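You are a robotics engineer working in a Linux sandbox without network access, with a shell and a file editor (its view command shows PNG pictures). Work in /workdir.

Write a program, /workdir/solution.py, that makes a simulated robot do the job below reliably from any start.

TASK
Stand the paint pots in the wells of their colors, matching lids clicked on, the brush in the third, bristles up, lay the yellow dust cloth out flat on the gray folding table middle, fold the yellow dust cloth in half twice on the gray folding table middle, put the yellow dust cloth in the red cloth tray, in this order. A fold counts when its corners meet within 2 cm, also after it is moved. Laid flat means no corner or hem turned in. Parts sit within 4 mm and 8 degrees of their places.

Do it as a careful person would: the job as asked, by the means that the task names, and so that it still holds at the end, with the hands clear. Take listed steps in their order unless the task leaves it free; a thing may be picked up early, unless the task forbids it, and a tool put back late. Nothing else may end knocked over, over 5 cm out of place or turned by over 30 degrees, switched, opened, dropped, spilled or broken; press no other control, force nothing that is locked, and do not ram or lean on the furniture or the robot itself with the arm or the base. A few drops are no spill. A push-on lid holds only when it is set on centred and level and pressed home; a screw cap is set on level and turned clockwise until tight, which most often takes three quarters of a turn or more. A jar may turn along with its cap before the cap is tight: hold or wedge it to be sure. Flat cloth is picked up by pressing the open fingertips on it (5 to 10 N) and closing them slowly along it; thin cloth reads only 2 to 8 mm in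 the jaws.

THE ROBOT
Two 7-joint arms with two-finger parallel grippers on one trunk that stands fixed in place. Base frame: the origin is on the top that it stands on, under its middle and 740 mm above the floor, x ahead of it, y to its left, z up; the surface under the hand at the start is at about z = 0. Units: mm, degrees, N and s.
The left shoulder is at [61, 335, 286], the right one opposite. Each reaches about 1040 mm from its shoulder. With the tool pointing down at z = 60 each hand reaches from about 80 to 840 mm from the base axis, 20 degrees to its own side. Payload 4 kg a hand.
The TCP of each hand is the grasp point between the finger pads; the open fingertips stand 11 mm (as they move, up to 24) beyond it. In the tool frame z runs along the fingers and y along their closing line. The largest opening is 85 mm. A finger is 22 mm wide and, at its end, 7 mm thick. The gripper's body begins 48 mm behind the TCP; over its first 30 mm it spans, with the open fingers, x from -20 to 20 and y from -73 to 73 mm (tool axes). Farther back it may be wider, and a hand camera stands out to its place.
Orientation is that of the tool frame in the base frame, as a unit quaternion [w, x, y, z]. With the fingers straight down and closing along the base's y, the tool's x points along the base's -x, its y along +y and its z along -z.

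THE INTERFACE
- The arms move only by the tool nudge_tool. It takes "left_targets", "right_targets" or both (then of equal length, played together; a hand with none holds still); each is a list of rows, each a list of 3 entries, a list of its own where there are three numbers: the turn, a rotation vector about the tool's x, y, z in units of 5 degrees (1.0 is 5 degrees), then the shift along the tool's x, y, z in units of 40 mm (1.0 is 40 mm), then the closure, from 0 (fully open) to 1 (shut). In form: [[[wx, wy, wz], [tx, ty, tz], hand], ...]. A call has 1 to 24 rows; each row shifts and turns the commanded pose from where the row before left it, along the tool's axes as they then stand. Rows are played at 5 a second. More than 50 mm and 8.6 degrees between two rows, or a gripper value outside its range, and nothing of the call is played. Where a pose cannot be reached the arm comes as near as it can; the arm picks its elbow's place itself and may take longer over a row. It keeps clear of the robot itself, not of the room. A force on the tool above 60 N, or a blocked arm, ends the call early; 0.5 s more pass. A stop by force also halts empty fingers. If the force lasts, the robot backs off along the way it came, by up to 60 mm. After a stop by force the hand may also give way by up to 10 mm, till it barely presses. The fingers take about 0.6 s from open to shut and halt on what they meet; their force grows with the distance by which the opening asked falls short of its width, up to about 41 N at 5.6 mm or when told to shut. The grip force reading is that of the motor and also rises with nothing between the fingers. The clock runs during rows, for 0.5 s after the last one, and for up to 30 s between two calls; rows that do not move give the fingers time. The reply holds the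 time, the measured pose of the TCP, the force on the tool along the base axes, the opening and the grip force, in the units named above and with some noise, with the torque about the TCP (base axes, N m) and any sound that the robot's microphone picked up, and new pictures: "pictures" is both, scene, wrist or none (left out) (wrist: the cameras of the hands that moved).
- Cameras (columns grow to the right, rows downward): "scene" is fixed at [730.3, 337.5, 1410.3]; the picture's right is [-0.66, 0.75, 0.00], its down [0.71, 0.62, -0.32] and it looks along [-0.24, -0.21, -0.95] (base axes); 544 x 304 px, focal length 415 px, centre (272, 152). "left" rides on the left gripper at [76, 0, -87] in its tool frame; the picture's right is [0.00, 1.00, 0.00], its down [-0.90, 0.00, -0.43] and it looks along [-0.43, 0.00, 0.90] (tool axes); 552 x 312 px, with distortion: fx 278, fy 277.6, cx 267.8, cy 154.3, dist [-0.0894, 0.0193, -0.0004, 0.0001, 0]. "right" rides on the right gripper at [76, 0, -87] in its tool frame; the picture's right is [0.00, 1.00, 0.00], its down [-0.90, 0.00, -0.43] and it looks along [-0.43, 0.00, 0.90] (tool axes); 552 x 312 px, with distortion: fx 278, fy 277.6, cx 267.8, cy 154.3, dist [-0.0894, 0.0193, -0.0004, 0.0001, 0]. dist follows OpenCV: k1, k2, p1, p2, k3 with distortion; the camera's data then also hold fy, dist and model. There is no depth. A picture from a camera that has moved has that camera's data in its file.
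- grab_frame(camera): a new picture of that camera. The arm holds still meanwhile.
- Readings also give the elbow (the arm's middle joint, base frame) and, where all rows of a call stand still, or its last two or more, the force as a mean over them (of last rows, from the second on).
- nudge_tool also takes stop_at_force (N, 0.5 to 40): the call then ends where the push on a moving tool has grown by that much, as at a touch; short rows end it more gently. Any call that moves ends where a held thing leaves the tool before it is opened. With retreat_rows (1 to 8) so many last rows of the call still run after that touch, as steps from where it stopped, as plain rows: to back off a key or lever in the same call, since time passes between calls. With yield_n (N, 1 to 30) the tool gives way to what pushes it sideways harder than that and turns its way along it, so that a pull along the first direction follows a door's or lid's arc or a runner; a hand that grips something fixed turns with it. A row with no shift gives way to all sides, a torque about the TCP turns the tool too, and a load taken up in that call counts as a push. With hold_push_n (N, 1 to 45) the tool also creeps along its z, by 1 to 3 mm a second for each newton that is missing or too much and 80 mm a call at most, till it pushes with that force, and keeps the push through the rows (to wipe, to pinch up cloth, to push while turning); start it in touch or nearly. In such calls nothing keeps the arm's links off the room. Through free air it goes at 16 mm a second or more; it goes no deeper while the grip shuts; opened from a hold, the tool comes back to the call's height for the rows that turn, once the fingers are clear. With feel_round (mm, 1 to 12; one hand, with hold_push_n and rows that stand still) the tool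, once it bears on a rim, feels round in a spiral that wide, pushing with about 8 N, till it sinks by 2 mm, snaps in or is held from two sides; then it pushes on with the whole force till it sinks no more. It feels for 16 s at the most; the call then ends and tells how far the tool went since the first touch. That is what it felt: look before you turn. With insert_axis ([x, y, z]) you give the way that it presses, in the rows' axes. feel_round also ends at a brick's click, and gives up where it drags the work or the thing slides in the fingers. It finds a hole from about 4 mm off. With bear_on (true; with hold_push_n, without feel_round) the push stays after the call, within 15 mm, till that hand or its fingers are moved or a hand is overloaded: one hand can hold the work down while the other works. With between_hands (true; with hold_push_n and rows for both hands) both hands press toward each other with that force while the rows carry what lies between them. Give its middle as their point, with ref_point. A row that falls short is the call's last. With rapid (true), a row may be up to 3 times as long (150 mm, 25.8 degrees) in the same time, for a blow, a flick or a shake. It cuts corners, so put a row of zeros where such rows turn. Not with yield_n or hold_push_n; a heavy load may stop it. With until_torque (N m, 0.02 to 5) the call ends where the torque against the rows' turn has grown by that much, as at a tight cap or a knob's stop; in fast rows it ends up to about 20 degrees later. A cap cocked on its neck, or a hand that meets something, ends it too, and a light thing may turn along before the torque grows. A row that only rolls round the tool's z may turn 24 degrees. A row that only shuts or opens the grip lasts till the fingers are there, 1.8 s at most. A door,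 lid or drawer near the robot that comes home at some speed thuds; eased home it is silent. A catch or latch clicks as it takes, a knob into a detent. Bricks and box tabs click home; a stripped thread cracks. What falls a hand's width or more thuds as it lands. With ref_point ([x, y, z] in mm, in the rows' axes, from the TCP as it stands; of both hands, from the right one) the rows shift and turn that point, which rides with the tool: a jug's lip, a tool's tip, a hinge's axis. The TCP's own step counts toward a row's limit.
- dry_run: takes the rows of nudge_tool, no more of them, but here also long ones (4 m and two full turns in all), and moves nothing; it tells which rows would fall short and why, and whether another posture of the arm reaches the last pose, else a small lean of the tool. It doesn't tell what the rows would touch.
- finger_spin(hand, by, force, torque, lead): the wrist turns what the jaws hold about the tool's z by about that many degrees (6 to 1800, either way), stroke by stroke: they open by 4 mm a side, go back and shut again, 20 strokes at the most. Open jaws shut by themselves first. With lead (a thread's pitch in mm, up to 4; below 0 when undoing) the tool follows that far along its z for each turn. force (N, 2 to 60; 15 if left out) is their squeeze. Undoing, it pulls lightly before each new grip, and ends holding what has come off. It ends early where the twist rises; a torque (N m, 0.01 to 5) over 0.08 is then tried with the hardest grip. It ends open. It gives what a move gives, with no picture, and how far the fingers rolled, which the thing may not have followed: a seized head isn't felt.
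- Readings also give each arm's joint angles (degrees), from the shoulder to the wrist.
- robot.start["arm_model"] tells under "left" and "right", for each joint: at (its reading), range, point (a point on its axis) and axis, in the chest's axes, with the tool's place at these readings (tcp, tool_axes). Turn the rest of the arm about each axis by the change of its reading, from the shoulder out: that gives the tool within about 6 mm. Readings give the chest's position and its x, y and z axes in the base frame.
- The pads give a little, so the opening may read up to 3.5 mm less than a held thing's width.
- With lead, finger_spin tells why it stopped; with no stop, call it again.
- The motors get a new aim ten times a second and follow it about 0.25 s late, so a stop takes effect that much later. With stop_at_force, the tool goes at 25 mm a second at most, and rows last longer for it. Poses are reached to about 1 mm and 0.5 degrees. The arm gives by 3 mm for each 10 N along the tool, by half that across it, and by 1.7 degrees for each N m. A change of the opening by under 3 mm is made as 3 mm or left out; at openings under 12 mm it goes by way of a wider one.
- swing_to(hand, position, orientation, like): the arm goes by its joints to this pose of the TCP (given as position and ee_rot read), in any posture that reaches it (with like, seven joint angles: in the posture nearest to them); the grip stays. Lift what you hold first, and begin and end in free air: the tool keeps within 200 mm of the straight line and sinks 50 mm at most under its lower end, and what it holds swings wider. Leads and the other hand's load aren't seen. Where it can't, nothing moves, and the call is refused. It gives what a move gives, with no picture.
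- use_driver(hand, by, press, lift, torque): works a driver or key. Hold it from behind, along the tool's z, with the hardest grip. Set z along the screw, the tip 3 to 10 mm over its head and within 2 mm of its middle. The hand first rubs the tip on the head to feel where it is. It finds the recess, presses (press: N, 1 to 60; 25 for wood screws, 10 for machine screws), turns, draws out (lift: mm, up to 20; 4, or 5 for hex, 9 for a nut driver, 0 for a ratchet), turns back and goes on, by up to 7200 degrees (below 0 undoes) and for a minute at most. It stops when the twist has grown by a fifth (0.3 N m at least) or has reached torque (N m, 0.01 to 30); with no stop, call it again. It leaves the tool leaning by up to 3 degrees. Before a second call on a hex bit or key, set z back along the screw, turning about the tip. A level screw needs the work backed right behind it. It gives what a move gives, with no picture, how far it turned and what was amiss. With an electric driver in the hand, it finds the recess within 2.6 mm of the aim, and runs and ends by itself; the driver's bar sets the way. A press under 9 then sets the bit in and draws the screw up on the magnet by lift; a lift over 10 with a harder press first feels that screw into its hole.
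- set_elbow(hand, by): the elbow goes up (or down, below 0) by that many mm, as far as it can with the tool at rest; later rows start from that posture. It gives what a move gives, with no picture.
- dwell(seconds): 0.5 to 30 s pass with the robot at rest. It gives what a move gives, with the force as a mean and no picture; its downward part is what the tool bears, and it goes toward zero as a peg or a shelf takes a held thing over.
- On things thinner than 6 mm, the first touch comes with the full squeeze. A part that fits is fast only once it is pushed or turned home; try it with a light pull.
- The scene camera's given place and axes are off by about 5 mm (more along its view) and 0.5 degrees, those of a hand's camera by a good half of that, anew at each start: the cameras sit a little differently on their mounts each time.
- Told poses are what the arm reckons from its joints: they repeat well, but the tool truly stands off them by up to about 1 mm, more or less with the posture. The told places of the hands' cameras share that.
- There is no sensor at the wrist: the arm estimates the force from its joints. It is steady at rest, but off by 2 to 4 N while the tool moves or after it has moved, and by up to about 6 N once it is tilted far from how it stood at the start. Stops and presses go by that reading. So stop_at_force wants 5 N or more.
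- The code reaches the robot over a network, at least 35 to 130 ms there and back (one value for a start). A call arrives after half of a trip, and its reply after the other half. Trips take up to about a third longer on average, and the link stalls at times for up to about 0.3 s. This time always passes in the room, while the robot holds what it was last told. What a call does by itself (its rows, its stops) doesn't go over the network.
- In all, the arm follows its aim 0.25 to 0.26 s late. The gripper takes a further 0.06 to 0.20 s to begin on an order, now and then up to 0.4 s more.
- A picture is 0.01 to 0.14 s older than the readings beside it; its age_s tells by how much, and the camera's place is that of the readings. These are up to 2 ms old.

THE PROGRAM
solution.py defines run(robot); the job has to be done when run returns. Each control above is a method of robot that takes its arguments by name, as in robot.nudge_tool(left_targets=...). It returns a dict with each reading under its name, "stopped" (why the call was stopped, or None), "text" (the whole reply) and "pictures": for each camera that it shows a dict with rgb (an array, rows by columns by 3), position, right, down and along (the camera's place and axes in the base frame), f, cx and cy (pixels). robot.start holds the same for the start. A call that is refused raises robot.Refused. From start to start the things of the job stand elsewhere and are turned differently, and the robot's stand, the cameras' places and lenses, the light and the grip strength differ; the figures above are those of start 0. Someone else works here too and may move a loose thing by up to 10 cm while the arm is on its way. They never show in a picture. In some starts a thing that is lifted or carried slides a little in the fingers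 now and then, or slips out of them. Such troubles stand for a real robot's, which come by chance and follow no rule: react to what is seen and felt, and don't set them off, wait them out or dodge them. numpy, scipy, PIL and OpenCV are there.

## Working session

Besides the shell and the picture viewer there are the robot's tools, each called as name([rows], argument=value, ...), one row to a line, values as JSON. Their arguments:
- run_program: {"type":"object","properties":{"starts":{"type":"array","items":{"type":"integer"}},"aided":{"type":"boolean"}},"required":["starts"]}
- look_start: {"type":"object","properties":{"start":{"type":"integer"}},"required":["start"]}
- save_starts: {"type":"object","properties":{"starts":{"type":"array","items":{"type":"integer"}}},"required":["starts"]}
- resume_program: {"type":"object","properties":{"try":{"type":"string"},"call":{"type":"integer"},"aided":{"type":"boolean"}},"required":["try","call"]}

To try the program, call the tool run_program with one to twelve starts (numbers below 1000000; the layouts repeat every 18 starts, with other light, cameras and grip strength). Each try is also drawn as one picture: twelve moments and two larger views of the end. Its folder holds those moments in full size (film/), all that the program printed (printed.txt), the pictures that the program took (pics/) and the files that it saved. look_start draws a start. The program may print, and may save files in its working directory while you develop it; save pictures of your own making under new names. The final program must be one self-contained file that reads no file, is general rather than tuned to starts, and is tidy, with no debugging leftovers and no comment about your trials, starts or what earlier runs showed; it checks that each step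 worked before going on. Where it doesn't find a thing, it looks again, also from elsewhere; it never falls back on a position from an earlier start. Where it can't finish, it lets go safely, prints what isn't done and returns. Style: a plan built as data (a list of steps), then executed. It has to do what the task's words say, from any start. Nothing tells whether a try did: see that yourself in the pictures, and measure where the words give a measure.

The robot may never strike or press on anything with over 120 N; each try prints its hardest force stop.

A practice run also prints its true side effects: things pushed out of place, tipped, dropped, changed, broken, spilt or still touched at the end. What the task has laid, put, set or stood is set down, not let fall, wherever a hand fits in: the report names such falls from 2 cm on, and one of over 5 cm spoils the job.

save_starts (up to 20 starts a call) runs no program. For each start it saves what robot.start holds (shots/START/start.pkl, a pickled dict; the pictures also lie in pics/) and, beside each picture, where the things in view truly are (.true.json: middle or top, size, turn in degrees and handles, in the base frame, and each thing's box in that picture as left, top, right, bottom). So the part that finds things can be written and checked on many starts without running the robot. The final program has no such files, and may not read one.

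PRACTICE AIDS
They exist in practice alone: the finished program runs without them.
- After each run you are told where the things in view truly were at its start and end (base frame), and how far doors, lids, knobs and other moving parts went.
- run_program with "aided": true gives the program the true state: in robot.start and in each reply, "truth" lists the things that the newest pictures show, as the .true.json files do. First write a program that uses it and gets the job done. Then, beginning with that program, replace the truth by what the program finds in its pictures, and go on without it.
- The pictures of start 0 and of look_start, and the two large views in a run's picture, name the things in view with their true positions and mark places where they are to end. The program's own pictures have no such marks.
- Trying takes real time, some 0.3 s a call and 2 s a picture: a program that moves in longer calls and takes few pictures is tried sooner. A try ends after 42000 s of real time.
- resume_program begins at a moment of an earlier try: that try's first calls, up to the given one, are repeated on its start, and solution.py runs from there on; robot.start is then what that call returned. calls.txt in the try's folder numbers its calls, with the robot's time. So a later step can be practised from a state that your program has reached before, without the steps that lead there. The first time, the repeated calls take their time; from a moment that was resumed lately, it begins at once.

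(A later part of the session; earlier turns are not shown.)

```bash
cd /workdir && cat build.sh && wc -l src/*.py
```

```text
#!/bin/bash
# usage: build.sh [extra files...]
cd /workdir; cat src/[a-z]_*.py "$@" > solution.py; python3 -c "import ast;ast.parse(open('solution.py').read())"
   254 src/a_core.py
   321 src/b_plan.py
   183 src/c_sight.py
   280 src/d_things.py
    58 src/dev.py
    47 src/dev2.py
   375 src/e_parts.py
   105 src/f_sheet.py
   328 src/g_cloth.py
   268 src/h_work.py
    62 src/i_main.py
    94 src/x1.py
    77 src/x2.py
   127 src/x3.py
    85 src/x4.py
   135 src/x5.py
   183 src/x6.py
    17 src/x7.py
     6 src/x8.py
   127 src/x9.py
  3132 total
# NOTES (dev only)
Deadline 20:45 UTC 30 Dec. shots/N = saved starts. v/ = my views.
```

```bash
cd /workdir && cat src/g_cloth.py
```

```text
# ---------------------------------------------------------------- handling the cloth
# Most moves with the cloth are of one kind: pinch it, let it hang, glide it onto the table and let go.
# Held by two corners it spreads out. Held by the ends of its middle line it falls in half, corner on corner.

MIDDLE_SIZE = 400.0
ROBOT_BLOCKS = [block((0, 0), (0, 0), 50, 60), block((0, 0), (42, 0), 32, 110),
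                block((61, 335), (61, 335), 54, 300), block((61, -335), (61, -335), 54, 300)]


@dataclasses.dataclass
class Grip:
    """A place to pinch: the fingers close along the heading, give or take the play in degrees."""
    xy: np.ndarray
    heading: float
    opening: float
    play: float = 0.0
    height: float = 2.0
    upright: float = 12.0       # the lean that costs one
    slant: float = None         # at a corner: from the heading to the line that halves the corner


@dataclasses.dataclass
class Hold:
    """How the cloth hangs from its grips, and how it is to lie behind them when it has landed."""
    grips: list
    span: float                 # between the hands
    drop: float                 # from the fingertips down to the hem
    lead: float                 # of the cloth ahead of the hands
    width: float
    body: float = None          # held by an edge or a corner: the heading from there into the cloth
    lean: float = 0.0           # of the fingers, as they let go
    bias: float = 0.0           # of the pinches, forward
    stray: float = 25.0         # the cost of landing wholly outside the table's middle
    nearest: float = 0.0        # the least x that is sought for the middle of the landed cloth
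    after: object = None        # from a flight to the cost of what comes next

    @property
    def length(self):
        return self.drop + self.lead

    @property
    def glide(self):
        """Rows of distance ahead, height and span of the fingertips that lay the cloth out behind them, hem first."""
        drop = self.drop
        return np.c_[[(0, drop + 18), (70, drop - 22), (drop / 2 + 58, drop / 2), (drop + 14, 32), (drop + 36, 18)],
                     [self.span] * 5]


class Stretch(Hold):
    """A hold in which the cloth stays in the air while the hands draw apart, as far as the width."""
    length = 0.0

    @property
    def glide(self):
        return np.array([(0, self.drop + 45, span) for span in np.linspace(self.span, self.width, 3)[1:]])


@dataclasses.dataclass
class Flight:
    """A planned move: each hand's grip and its keys from the pinch on, and how the cloth lands."""
    cost: float
    hold: Hold
    grips: dict
    keys: dict
    course: float
    shape: np.ndarray           # the landed cloth's corners, the two by the hands first

    def part(self, first, last=None):
        return [keys[first:last] for keys in self.keys.values()]


class ClothHandler:
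    """Plans and makes single moves with the cloth."""

    def __init__(self, scene):
        self.scene, self.body = scene, scene.body

    # ------------------------------------------------------------ planning

    @staticmethod
    def pinch_ways(hand, grip):
        """The ways down onto a grip, with their costs."""
        ways, costs = [], []
        for turn in (0.0, -grip.play, grip.play)[:3 if grip.play else 1]:
            for yaw in hand.yaws(grip.xy, grip.heading + 90 + turn):
                for lean in (0, -4, 4, -10, 10, -20, 20):
                    low = tip_pose(grip.xy + heading(yaw) * lean * 0.4, grip.height + abs(lean) * 0.17, yaw,
                                   heading(yaw) * lean, grip.opening)
                    ways.append([moved(low, dz=SAFE_HEIGHT), moved(low, dz=40), low])
                    costs.append((turn / 15) ** 2 + (lean / grip.upright) ** 2)
        return np.array(ways), np.array(costs)

    def pinches(self, grips, keep=3):
        """The cheapest ways to take the grips, no two alike in their wrists' turns: (cost, {hand: (grip, pose)})."""
        body, found = self.body, []
        for hands in itertools.permutations(body.hands):
            options = [self.pinch_ways(hand, grip) for hand, grip in zip(hands, grips)]
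            options += [(np.array([[body.rest_pose(hands[1])] * 3]), 0.0)] * (2 - len(grips))
            trials = [Rehearsal(hand, ways, body.blocks(), steps=1) for hand, (ways, _) in zip(hands, options)]
            costs = [trial.cost + extra for trial, (_, extra) in zip(trials, options)]
            picks = np.array(list(itertools.product(*[np.argsort(cost)[:10] for cost in costs])))
            gaps = gap_between(trials[0].balls[picks[:, 0]], COARSE_RADII, trials[1].balls[picks[:, 1]], COARSE_RADII)
            total = sum(cost[pick] for cost, pick in zip(costs, picks.T)) + 2 * squeeze(gaps.min(1), 10, 45)
            seen = []
            for i in np.argsort(total):
                lows = np.array([trial.ways[pick, -1] for trial, pick in zip(trials, picks[i])])
                if total[i] < FORBIDDEN and all(abs(lows[:, 3] - other).max() > 90 for other in seen):
                    seen.append(lows[:, 3])
                    found.append((float(total[i]), dict(zip(hands, zip(grips, lows)))))
        return sorted(found, key=lambda option: option[0])[:keep]

    def ease(self, grips):
        """The cost of taking these grips."""
        return min([FORBIDDEN] + [cost for cost, _ in self.pinches(grips, 1)])

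    def outside(self, corners):
        """The share of a rectangle that lies outside the table's middle."""
        u, v = (share.reshape(-1, 1) for share in np.meshgrid(*[np.linspace(0.03, 0.97, 12)] * 2))
        points = corners[..., :1, :] + u * (corners[..., 1:2, :] - corners[..., :1, :]) \
            + v * (corners[..., 3:, :] - corners[..., :1, :])
        return np.clip((abs(points - self.scene.middle).max(-1) - MIDDLE_SIZE / 2) / 24 + 0.5, 0, 1).mean(-1)

    def room(self, points):
        """How far these places on the table are from the robot and from all that stands there."""
        return plan_gap(points, np.array(ROBOT_BLOCKS + self.body.things())).min(-1)

    def landings(self, hold):
        """Places to land the cloth on: rows of cost, the hands' last x and y, and their course; and the cloth's corners."""
        shifts = np.array([(x, y) for x in range(-40, 161, 20) for y in range(-120, 121, 30)], float)
        centres = np.maximum(self.scene.middle, (hold.nearest, -math.inf)) + shifts
        swept = np.array([(u, v) for u in np.linspace(-hold.glide[-1, 0], hold.lead, 9)
                          for v in np.linspace(-0.5, 0.5, 9) * hold.width])
        rows, corners = [], []
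        for course in range(-180, 180, 15):
            ends = centres + heading(course) * (hold.length / 2 - hold.lead)
            shapes = centres[:, None] + rectangle((0, 0), course, hold.length, hold.width)
            cost = hold.stray * self.outside(shapes) + (shifts ** 2).sum(1) / 130 ** 2 \
                + 2 * squeeze(self.room(ends[:, None] + spun(swept, course)).min(1), 4, 25)
            best = np.argsort(cost)[[0, 1, 2, 4, 7, 11, 17, 25]]
            rows.append(np.c_[cost[best], ends[best], np.full(len(best), course)]), corners.append(shapes[best])
        rows, corners = np.vstack(rows), np.vstack(corners)
        return rows[rows[:, 0] < FORBIDDEN], corners[rows[:, 0] < FORBIDDEN]

    @staticmethod
    def ways(hold, taken, ends, courses):
        """For each landing, each hand's keys from the pinch to the end of the glide, and how far the cloth turns."""
        glide, places = hold.glide, np.array([grip.xy for grip, _ in taken.values()])
        centre = places.mean(0)
        line = bearing(places[0] - places[-1]) if len(places) == 2 else hold.body + 90
        if hold.body is None:
            turns = wrap(courses - line - 90, 180)
        else:
            ahead = line + 90 + 180 * (abs(wrap(line + 90 - hold.body)) < 90)
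            turns = wrap(courses - ahead)
        onward, before = (np.array([heading(angle) for angle in angles]) for angles in (courses, courses - turns))
        shares = np.r_[0, 0, 0.33, 0.67, [1] * (1 + len(glide))]
        spans = np.r_[[hold.span] * 5, glide[:, 2]][:, None]
        ways = {}
        for (hand, (grip, low)), side in zip(taken.items(), (1, -1) if len(places) == 2 else (0,)):
            half = np.array([[heading(line + turn * share) * side for share in shares] for turn in turns])
            keys = np.zeros(half.shape[:2] + (7,))
            keys[:, :, :2] = centre + (ends - onward * glide[-1, 0] - centre)[:, None] * shares[:, None] + half * spans / 2
            keys[:, 5:, :2] += onward[:, None] * glide[:, :1]
            keys[:, 0, :2] = grip.xy
            keys[:, :, 2] = np.r_[max(min(110.0, hold.drop / 2), tip_of(low)[2]), [hold.drop + 45] * 4, glide[:, 1]]
            twist = 0.0
            if grip.slant is not None:
                twist = wrap(bearing(-heading(line) * side - heading(ahead)) - grip.heading - grip.slant)
            keys[:, :, 3] = low[3] + turns[:, None] * shares + twist * np.r_[0, 0.5, [1] * (3 + len(glide))]
            ways[hand] = keys
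        wishes = onward[:, None] * hold.lean * np.r_[[0] * (2 + len(glide)), 0.4, 0.9, 1][:, None]
        leans = easy_leans({hand: keys[:, :, :3].reshape(-1, 3) for hand, keys in ways.items()}, wishes.reshape(-1, 2))
        for hand, (grip, low) in taken.items():
            keys = ways[hand]
            keys[:, :, 4:6] = leans[hand].reshape(wishes.shape)
            keys[:, 0, 4:6] = (keys[:, 0, 4:6] + low[4:6]) / 2
            ways[hand] = np.concatenate([np.tile(low, (len(turns), 1, 1)), by_tips(keys)], 1)
            ways[hand][:, :2, :2] += before[:, None] * hold.bias
        return ways, turns

    def plan(self, hold, held=False):
        """The best flight for a hold, or None. Where its grips are held already, they are given for each hand."""
        pinches = [(0.0, {hand: (grip, hand.aim) for hand, grip in held.items()})] if held else self.pinches(hold.grips)
        rows, shapes = self.landings(hold) if pinches else ((), ())
        flights = []
        for cost, taken in pinches if len(rows) else ():
            ways, turns = self.ways(hold, taken, rows[:, 1:3], rows[:, 3])
            total = cost + rows[:, 0] + (turns / 120) ** 2
            easy = np.ones(len(rows), bool)
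            for hand, keys in ways.items():
                azimuth = np.degrees(np.arctan2(*(keys[:, :, 1::-1] - hand.model.shoulder[1::-1]).transpose(2, 0, 1)))
                easy &= abs(keys[:, :, 3] - azimuth).max(1) < 185
            picks = np.flatnonzero(easy)[np.argsort(total[easy])[:48]]
            strains = self.body.rate({hand: keys[picks] for hand, keys in ways.items()}) if len(picks) else ()
            flights += [(Flight(total[i] + strain, hold, {hand: grip for hand, (grip, _) in taken.items()},
                                {hand: keys[i] for hand, keys in ways.items()}, rows[i, 3], shapes[i]), strain)
                        for i, strain in zip(picks, strains)]
        flights.sort(key=lambda pair: pair[0].cost)
        for flight, strain in flights[:3] if flights and flights[0][0].cost >= FORBIDDEN else ():
            eased, flight.keys = self.body.polish(flight.keys, np.r_[[0.02] * (len(hold.glide) + 4), 0.1, 0.3])
            flight.cost += eased - strain
        tried = []
        for flight in sorted((flight for flight, _ in flights), key=lambda flight: flight.cost):
            if flight.cost >= min([FORBIDDEN] + [other.cost - 0.3 for other in tried]) or len(tried) == 16:
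                break
            if all(abs(flight.shape - other.shape).max() > 45 for other in tried):
                flight.cost += min(FORBIDDEN / 2, hold.after(flight)) if hold.after else 0
                tried.append(flight)
        return min(tried, key=lambda flight: flight.cost, default=None)

    # ------------------------------------------------------------ moving

    def touch_down(self, lows, force):
        """Sets the fingertips on the cloth in these poses; a hand with none keeps out of the way."""
        body = self.body
        body.travel({hand: moved(lows[hand], dz=SAFE_HEIGHT) if hand in lows else body.rest_pose(hand) for hand in body.hands})
        body.play_out(Path(*lows).to(*[moved(low, dz=14) for low in lows.values()])
                      .to(*[moved(low, dz=1) for low in lows.values()], rows=2))
        body.play(Path(*lows).wait(4), hold_push_n=force)

    def slide_jaws(self, hands, openings, force):
        """Opens or closes the fingers step by step while their tips stay pressed on the cloth."""
        path = Path(*hands)
        for opening in openings:
            path.to(*[moved(p, dz=self.FORWARD * (tip_reach(opening) - tip_reach(p[6])), opening=opening) for p in path.ends()])
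        self.body.play(path, hold_push_n=force)

    FORWARD = 0.6

    def pinch(self, flight, force):
        """Pinches the cloth up and lifts it a little; gives the thickness in each of the hold's grips."""
        hands, opening = list(flight.keys), flight.hold.grips[0].opening
        self.touch_down({hand: keys[0] for hand, keys in flight.keys.items()}, force)
        self.slide_jaws(hands, [*np.linspace(opening, 14, round(opening / 16))[1:], 0.0], force)
        self.body.play_out(Path(*hands).up(28, speed=60))
        return np.array([hand.opening for hand in hands])

    def put_back(self, flight):
        """Undoes a pinch: the fingers draw the cloth flat again as they open."""
        hands, opening = list(flight.keys), flight.hold.grips[0].opening
        self.body.play_out(Path(*hands).up(-27, speed=60))
        self.body.play(Path(*hands).wait(2), hold_push_n=6)
        self.slide_jaws(hands, np.linspace(14, min(FULL_OPEN, opening + 2), round(opening / 14)), 6)
        self.body.play_out(Path(*hands).up(30, speed=90))

    def carried(self, flight):
        """The flight's grips, as they are now held."""
        return {hand: Grip(tip_of(hand.aim)[:2], grip.heading + hand.aim[3] - flight.keys[hand][0, 3], grip.opening)
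                for hand, grip in flight.grips.items()}

    def stretch(self, flight):
        """Lets the pinched cloth hang and draws the hands apart till it is taut; gives the flight that did it, or None."""
        hands, hold = list(flight.keys), flight.hold
        gap = apart(*[grip.xy for grip in hold.grips])
        for widest in (400, 320, 260):
            flight = self.plan(Stretch(hold.grips, gap, 335, 0, max(widest, gap + 10), hold.body, stray=0, nearest=320),
                               dict(zip(hands, hold.grips)))
            if flight:
                self.body.play_out(Path(*hands).through(flight.part(1, 2), 130).through(flight.part(2, 6), 190).wait(2))
                self.body.play(Path(*hands).through(flight.part(6), 12), stop_at_force=6)
                return flight
        return None

    def glide(self, flight):
        """Lets the pinched cloth hang, and lays it out behind the hands."""
        hands = list(flight.keys)
        self.body.play_out(Path(*hands).through(flight.part(1, 2), 130).through(flight.part(2, 7), 190).wait(4))
        self.body.play_out(Path(*hands).through(flight.part(7, 9), 150).through(flight.part(9), 90))

    def let_go(self, flight):
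        """Lets go of a crease and draws the fingers off it."""
        path = Path(*flight.keys).grip(36, 2).wait(1)
        self.body.play_out(path.to(*[moved(p, heading(flight.course) * 40, 30) for p in path.ends()], speed=80).up(70))

    def set_down(self, flight):
        """Lets go of the corners and presses flat the ridges that the pinches have left."""
        hands = list(flight.keys)
        ends, outward = [hand.aim for hand in hands], [-heading(grip.heading) for grip in self.carried(flight).values()]

        def at(ahead, z, opening):
            return [tip_pose(tip_of(end)[:2] + way * ahead, z + np.linalg.norm(end[4:6]) * 0.15, end[3], end[4:6], opening)
                    for end, way in zip(ends, outward)]

        self.body.play_out(Path(*hands).to(*at(0, 6, 0), speed=50).to(*at(10, 7, 38), rows=2).wait(1)
                           .to(*at(10, 32, 38), speed=80))
        if self.IRON:
            self.body.play_out(Path(*hands).to(*at(2, 30, 0), rows=2).to(*at(self.IRON, 3, 0), speed=60))
            self.body.play(Path(*hands).wait(6), hold_push_n=14)
        self.body.play_out(Path(*hands).up(25, speed=90).up(70))

    IRON = 11

    def pat(self, spots, outward, height=2.0):
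        """Presses creases flat with the shut fingertips, spot after spot, each time coming down outward."""
        for _, taken in self.pinches([Grip(spots[-1], bearing(outward), 0.0, 25, height, upright=8)], 1):
            (hand, (_, low)), = taken.items()
            lows = [moved(low, spot - spots[-1]) for spot in spots]
            self.body.travel({hand: moved(lows[0], -outward * 25, 90)})
            path = Path(hand).to(moved(lows[0], -outward * 25, 24))
            for low in lows:
                self.body.play_out(path.to(moved(low, dz=3), speed=60))
                self.body.play(Path(hand).wait(6), hold_push_n=14)
                path = Path(hand).to(moved(low, dz=10))
            self.body.play_out(path.up(90))

    def drag(self, corners, goal):
        """Slides a folded cloth, with the open fingertips pressed on its middle, till its corners lie at the goal."""
        hand, start, end = self.body.left, corners.mean(0), goal.mean(0)
        diagonal = bearing(corners[3] - corners[1])
        shares, ways, costs = np.linspace(0, 1, 7), [], []
        least = wrap(bearing(goal[3] - goal[1]) - diagonal)
        for bow, late, yaw, lean, whole in itertools.product((0, 0.1, 0.2, -0.1), (0.0, 0.35), hand.yaws(start, diagonal + 90),
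                                                             (0, -8, 8), (least, least + 360)[:1 + (least < -90)]):
            places = start + np.outer(shares, end - start) + np.outer(np.sin(np.pi * shares ** 0.7), across(end - start) * bow)
            turns = whole * np.clip((shares - late) / 0.6, 0, 1)
            room = self.room(np.array([place + spun(corners - start, turn) for place, turn in zip(places, turns)]))
            ways.append([tip_pose(place, 7, yaw + turn, heading(yaw + turn) * lean, 80) for place, turn in zip(places, turns)])
            costs.append(abs(bow) * 8 + abs(lean) / 4 + late + abs(whole) / 90
                         + 3 * np.minimum(squeeze(room[1:].min(), 0, 30), 20))
        costs = self.body.rate({hand: np.array(ways)}) + costs
        if costs.min() >= FORBIDDEN:
            raise Trouble("no way to slide the cloth")
        way = np.array(ways[np.argmin(costs)])
        self.touch_down({hand: way[0]}, 9)
        self.body.play(Path(hand).through([way[1:] + np.eye(7)[2] * (hand.aim[2] - way[0, 2])], 90).wait(1), hold_push_n=9)
        self.body.play_out(Path(hand).up(30, speed=80).up(70))
```

```bash
cd /workdir && cat src/h_work.py
```

```text
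# ---------------------------------------------------------------- the steps with the cloth
# A folded cloth's outline is kept in one order. Folded once: an open corner, the two ends of the crease, the other open
# corner. Folded twice: the second crease's open end, the cloth's centre, the first crease's ends, the corners that meet.

HALF, QUARTER = np.array([270.0, 165.0]), np.array([165.0, 135.0])


def ordered(quad, like):
    """The corners of a four-sided figure in the order of those of a like one."""
    orders = [np.roll(quad[::step], shift, 0) for step in (1, -1) for shift in range(4)]
    return min(orders, key=lambda order: ((order - order.mean(0) - like + like.mean(0)) ** 2).sum())


class ClothWork:
    """Spreading, folding and stowing the cloth; each step ends with a look at what it has done."""
    CORNER, FIRST, SECOND, BIAS = (40, 30, 9), (40, 8), ((64, 76, 85), 10), (-2.0, 0.0)
    OVERHANG, FACE_LEAN, TRAY_LEAN = 30.0, 70.0, 25.0

    def __init__(self, scene):
        self.scene, self.body, self.handler = scene, scene.body, ClothHandler(scene)
        self.near, self.corners, self.first_fold = None, None, None
        self.random = np.random.default_rng(0)

    def see(self, height, yaw=0.0, z=2.0):
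        """The cloth from above, whole if it can be had; it is sought all over the table if need be."""
        body, scene = self.body, self.scene
        if rows_between(body.right.aim, body.rest_pose(body.right)) > 0.5:
            body.travel({body.right: body.rest_pose(body.right)})
        spots, sheet = [spot[0] for spot in SURVEY + FURTHER], None
        for attempt in range(len(spots)):
            view = scene.look(self.near, height, yaw, ahead=0.17 * height)
            try:
                sheet = Sheet(view, self.near, z=z)
            except Trouble:
                self.near, height = np.array(spots[attempt], float), 500
                continue
            self.near = sheet.centre
            if sheet.whole or attempt >= 3:
                return sheet
            height, yaw = min(height + 50, 560), (30, -30, 60)[attempt]
        raise Trouble("the cloth was not found")

    # ------------------------------------------------------------ spreading

    def corner_grip(self, corner, side, deeper):
        """The pinch near a corner that closes along its first or its second side."""
        along, turn = corner.sides[side], (1, -1)[side]
        angle = np.clip((corner.sides[1] - corner.sides[0]) % 360, 30, 90)
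        depth = self.CORNER[1] + deeper + 12 / math.tan(math.radians(angle))
        return Grip(corner.xy + heading(along) * depth + heading(along + 90 * turn) * 12, along, self.CORNER[0], 15,
                    slant=45 * turn)

    def edge_hold(self, grips, span, body):
        """The hold by two points of the cloth's edge. The wider they are apart, the less hangs below them."""
        length = min(np.prod(CLOTH) / (span + 24), CLOTH[0] + 20)
        return Hold(grips, span, length - 50, 48, span + 24, body, nearest=230,
                    after=lambda flight: self.handler.ease(self.first_hold(flight.shape).grips))

    def corner_holds(self, sheet, luck):
        """Ways to hang the cloth by two corners or by one, the most promising first, and whether their span is known."""
        holds, corners, round_it = [], sheet.corners()[:6], len(sheet.outline)
        deeper = self.random.uniform(0, 8) * (1 - luck)
        farthest = max(apart(a.xy, b.xy) for a in corners for b in corners) if corners else 0
        for a, b in itertools.permutations(corners, 2):
            gap, hem, trust = apart(a.xy, b.xy), (b.index - a.index) % round_it, math.sqrt(a.trust * b.trust)
            if gap < 110 or hem > round_it / 2 or sheet.folded:
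                continue
            side = math.exp(-(abs(CLOTH - gap).min() / 16) ** 2) * (hem < gap * 1.04)
            worth = max(trust * (1.0 if hem < CLOTH[0] + 25 and gap < CLOTH[0] + 15 else 0.3) + side * (0.3 + trust),
                        0.2 * (gap / farthest) ** 6)
            for sides in itertools.product((1, 0), (0, 1)):
                grips = [self.corner_grip(corner, side, deeper) for corner, side in zip((a, b), sides)]
                span, taut = apart(grips[0].xy, grips[1].xy), side > 0.4 and trust > 0.3
                hold = self.edge_hold(grips, span if taut else max(span, CLOTH[1] - 24), bearing(b.xy - a.xy) + 90)
                holds.append((worth * 0.6 ** (1 - sides[0] + sides[1]), hold, taut))
        for corner, side in itertools.product(corners, (0, 1)):
            grip = self.corner_grip(corner, side, deeper)
            holds.append((0.01 + 0.03 * corner.trust, Hold([grip], 0, math.hypot(*CLOTH) - 45, 40, 200,
                                                           grip.heading + grip.slant, stray=3, nearest=280), True))
        holds.sort(key=lambda option: -option[0] * self.random.uniform(luck, 1))
        return [option[1:] for option in holds]

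    def spread(self, sheet, luck):
        """Lifts the cloth and lays it down anew."""
        handler = self.handler
        for hold, taut in self.corner_holds(sheet, luck):
            flight = handler.plan(hold)
            if flight:
                break
        else:
            raise Trouble("no corner of the cloth can be reached")
        if handler.pinch(flight, self.CORNER[2]).min() < 1.9:
            return handler.put_back(flight)
        hanging = None if taut else handler.stretch(flight)
        if hanging:
            held = handler.carried(hanging)
            grips = list(held.values())
            flight = handler.plan(self.edge_hold(grips, apart(grips[0].xy, grips[1].xy), hanging.course + 180), held)
            if not flight:
                raise Trouble("no room to lay the cloth down")
        handler.glide(flight)
        handler.set_down(flight)
        self.near = flight.shape.mean(0)

    def lay_flat(self):
        scene = self.scene
        scene.heap = []
        self.near = scene.middle + (40, -30) if self.near is None else self.near
        scene.tray.find(scene.look(scene.tray.xy, 400, -20, ahead=60))
        for attempt in range(10):
            sheet = self.see(470 if attempt else 430)
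            if sheet.fits(CLOTH, *self.FLAT) and self.handler.outside(sheet.quad()) < 0.3:
                self.first_fold = self.handler.plan(self.first_hold(sheet.quad()))
                if self.first_fold:
                    return
            self.spread(sheet, 1.0 if attempt < 2 else 0.3)
        raise Trouble("the cloth does not come to lie flat")

    FLAT = (0.95, 11, 10)

    # ------------------------------------------------------------ folding

    @staticmethod
    def middle_hold(a, b, length, opening, **how):
        """The hold by the two ends of a line across the middle of a cloth of this length."""
        line = unit(b - a)
        grips = [Grip(xy, bearing(line) + 90, opening, upright=7) for xy in (a + line * 14, b - line * 14)]
        return Hold(grips, apart(a, b) - 30, (length - opening) / 2, opening / 2 - 4, apart(a, b), lean=-38, **how)

    def first_hold(self, corners):
        """The hold by the middles of the long sides."""
        def second_fold(flight):
            half = flight.shape[[3, 0, 1, 2]]
            turned = [spun(half - half.mean(0), turn) + half.mean(0) - (10, 0) for turn in (-7, 7)]
            return max(self.handler.ease(self.second_hold(corners, self.SECOND[0][0]).grips) for corners in turned)

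        corners = np.roll(corners, -int(apart(corners[1], corners[2]) > apart(corners[0], corners[1])), 0)
        return self.middle_hold(corners[:2].mean(0), corners[2:].mean(0), CLOTH[0], self.FIRST[0], bias=self.BIAS[0],
                                after=second_fold)

    def second_hold(self, half, opening):
        """The hold by the middles of the open side and of the crease."""
        def turn_to_edge(flight):
            corners = self.landed_quarter(flight)
            return (wrap(120 - bearing(corners[3] - corners[1])) / 110) ** 2

        return self.middle_hold(half[[0, 3]].mean(0), half[1:3].mean(0), CLOTH[1], opening, bias=self.BIAS[1],
                                after=turn_to_edge)

    @staticmethod
    def landed_quarter(flight):
        open_end = flight.part(-1)[0][0]
        first = apart(open_end, flight.shape[0]) < apart(open_end, flight.shape[1])
        return flight.shape[[0, 1, 2, 3] if first else [1, 0, 3, 2]]

    def fold_once(self):
        flight = self.first_fold
        if self.handler.pinch(flight, self.FIRST[1]).min() < 1.5:
            self.handler.put_back(flight)
            raise Trouble("the middles of the cloth's sides could not be taken")
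        self.handler.glide(flight)
        self.handler.let_go(flight)
        self.check_half(flight.shape[[3, 0, 1, 2]])

    def check_half(self, corners):
        self.near = corners.mean(0)
        sheet = self.see(360)
        self.corners = ordered(sheet.quad(), corners)
        if not sheet.fits(HALF, 0.9, 16, 20):
            raise Trouble("the first fold is not true")

    def take_both_layers(self):
        """Pinches the cloth that is folded once; the jaws' readings tell whether they hold both layers."""
        handler = self.handler
        for opening in self.SECOND[0]:
            flight = handler.plan(self.second_hold(self.corners, opening))
            if not flight:
                goal = rectangle((max(self.scene.middle[0] + 50, 270), self.scene.middle[1] - 30), 0, *HALF[::-1])
                handler.drag(self.corners, goal[[3, 0, 1, 2]])
                self.check_half(goal[[3, 0, 1, 2]])
                continue
            held = handler.pinch(flight, self.SECOND[1])
            if held[0] > 3.15 and held[1] > 2.6 and held.max() < 9.5:
                return flight
            handler.put_back(flight)
            self.check_half(self.corners)
        raise Trouble("both layers of the cloth could not be taken")

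    def fold_again(self):
        flight = self.take_both_layers()
        self.handler.glide(flight)
        self.handler.let_go(flight)
        self.near = flight.shape.mean(0)
        sheet = self.see(260, z=3)
        self.corners = ordered(sheet.quad(), self.landed_quarter(flight))
        if not sheet.fits(QUARTER, 0.88, 18, 22):
            raise Trouble("the second fold is not true")

    # ------------------------------------------------------------ into the tray

    def slide_to_edge(self):
        """Slides the folded cloth till the corners that meet stand out over the table's left edge."""
        edge, shape = self.scene.middle[1] + HALF_TABLE[1], self.corners - self.corners[3]
        shape = spun(shape, 120 - bearing(-shape[1]))
        for short in (14, 0, 0, 0):
            goal = shape + (400, edge + self.OVERHANG - short)
            self.handler.drag(self.corners, goal)
            self.near = goal.mean(0)
            quad = ordered(self.see(260, 30, 3).quad(), goal)
            self.corners = spun(shape - shape[1], bearing(quad[0] - quad[1] + quad[3] - quad[2])
                                - bearing(shape[0] - shape[1] + shape[3] - shape[2])) + quad[1]
            if abs(self.corners[3, 1] - edge - self.OVERHANG) < 4:
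                return
        raise Trouble("the cloth did not come to the table's edge")

    def tray_flight(self):
        """The hand's keys from the grip on the corners that meet, over the table and down into the tray."""
        tray, corners, hand = self.scene.tray, self.corners, self.body.left
        outward = unit(corners[3] - corners[1])
        facing, edge = bearing(outward), self.scene.middle[1] + HALF_TABLE[1]
        grip = corners[3] - outward * (corners[3, 1] - edge - 11 * abs(outward[0]) - 4) / outward[1]
        drop, slant = apart(grip, corners[1]), wrap(facing - bearing(corners[3] - corners[2]))
        ways, costs = [], []
        for turn, side, hanging, landing in itertools.product(range(4), (-90, 90), (20, 32, 44), (self.TRAY_LEAN, 16)):
            yaw = tray.yaw + 90 * turn
            course = facing + wrap(yaw + slant - facing)
            ahead, slack = heading(course), (np.roll(tray.INSIDE, turn) - QUARTER) / 2
            end = tray.xy + ahead * (drop - math.hypot(*QUARTER) / 2) \
                - spun((slack - np.minimum(20, slack)) * np.sign(heading(slant)), yaw)
            rise = ((0, 4, self.FACE_LEAN), (5, 50, self.FACE_LEAN - 15), (50, 160, 40), (110, drop + 125, 20))
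            glide = ((drop + 26, drop + 125, hanging), (drop + 26, drop + 50, hanging), (drop - 6, drop + 2, hanging),
                     (drop / 2 - 16, drop / 2 + 4, (hanging + landing) / 2), (18, 38, landing), (0, 12, landing))
            ways.append([tip_pose(grip - outward * back, z, facing + side, -outward * lean) for back, z, lean in rise]
                        + [tip_pose(end - ahead * back, z, course + side, -ahead * lean) for back, z, lean in glide])
            costs.append(abs(hanging - 30) / 20 + (self.TRAY_LEAN - landing) / 2 + turn % 2)
        costs = self.body.rate({hand: np.array(ways)}) + costs
        if costs.min() >= FORBIDDEN:
            raise Trouble("no way into the tray")
        return np.array(ways[np.argmin(costs)]), outward

    def stow(self):
        body, hand, tray = self.body, self.body.left, self.scene.tray
        tray.find(self.scene.look(tray.xy, 400, -20, ahead=60))
        self.slide_to_edge()
        keys, outward = self.tray_flight()
        beside = moved(keys[0], outward * 55, opening=70)
        body.travel({hand: moved(beside, dz=135)})
        body.play_out(Path(hand).to(beside).to(moved(keys[0], opening=70), speed=70).wait(1))
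        body.play_out(Path(hand).grip(14, 4).grip(0).wait(2))
        if hand.opening < 2.5:
            body.play_out(Path(hand).grip(70, 3).to(beside, speed=70).up(135))
            raise Trouble("the fingers missed the folded cloth")
        body.play_out(Path(hand).through([keys[1:3]], 110).through([keys[3:5]], 190).through([keys[5:6]], 120).wait(5))
        body.play_out(Path(hand).through([keys[6:8]], 130).through([keys[8:]], 80).wait(1))
        axes, loose = axes_of(hand.aim), moved(hand.aim, opening=32)
        loose[:3] += axes[:, 1] * np.sign(axes[2, 1]) * 14
        body.play_out(Path(hand).to(loose, rows=3).wait(2))
        body.play_out(Path(hand).to(loose - np.r_[axes[:, 2] * 45, np.zeros(4)], speed=70).up(90))
        self.near = tray.xy
        quad = self.see(280, -20, tray.FLOOR + 3).quad()
        i = int(np.argmin([apart(corner, tip_of(keys[-1])) for corner in quad]))
        outward = unit(quad[i] - quad[i - 2])
        self.handler.pat([quad[i] - outward * depth for depth in (44, 28, 14)], outward, tray.FLOOR + 5)
        sheet = self.see(280, -20, tray.FLOOR + 3)
        if not sheet.fits(QUARTER, 0.85, 18, 25):
            raise Trouble("the cloth does not lie folded in the tray")
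```

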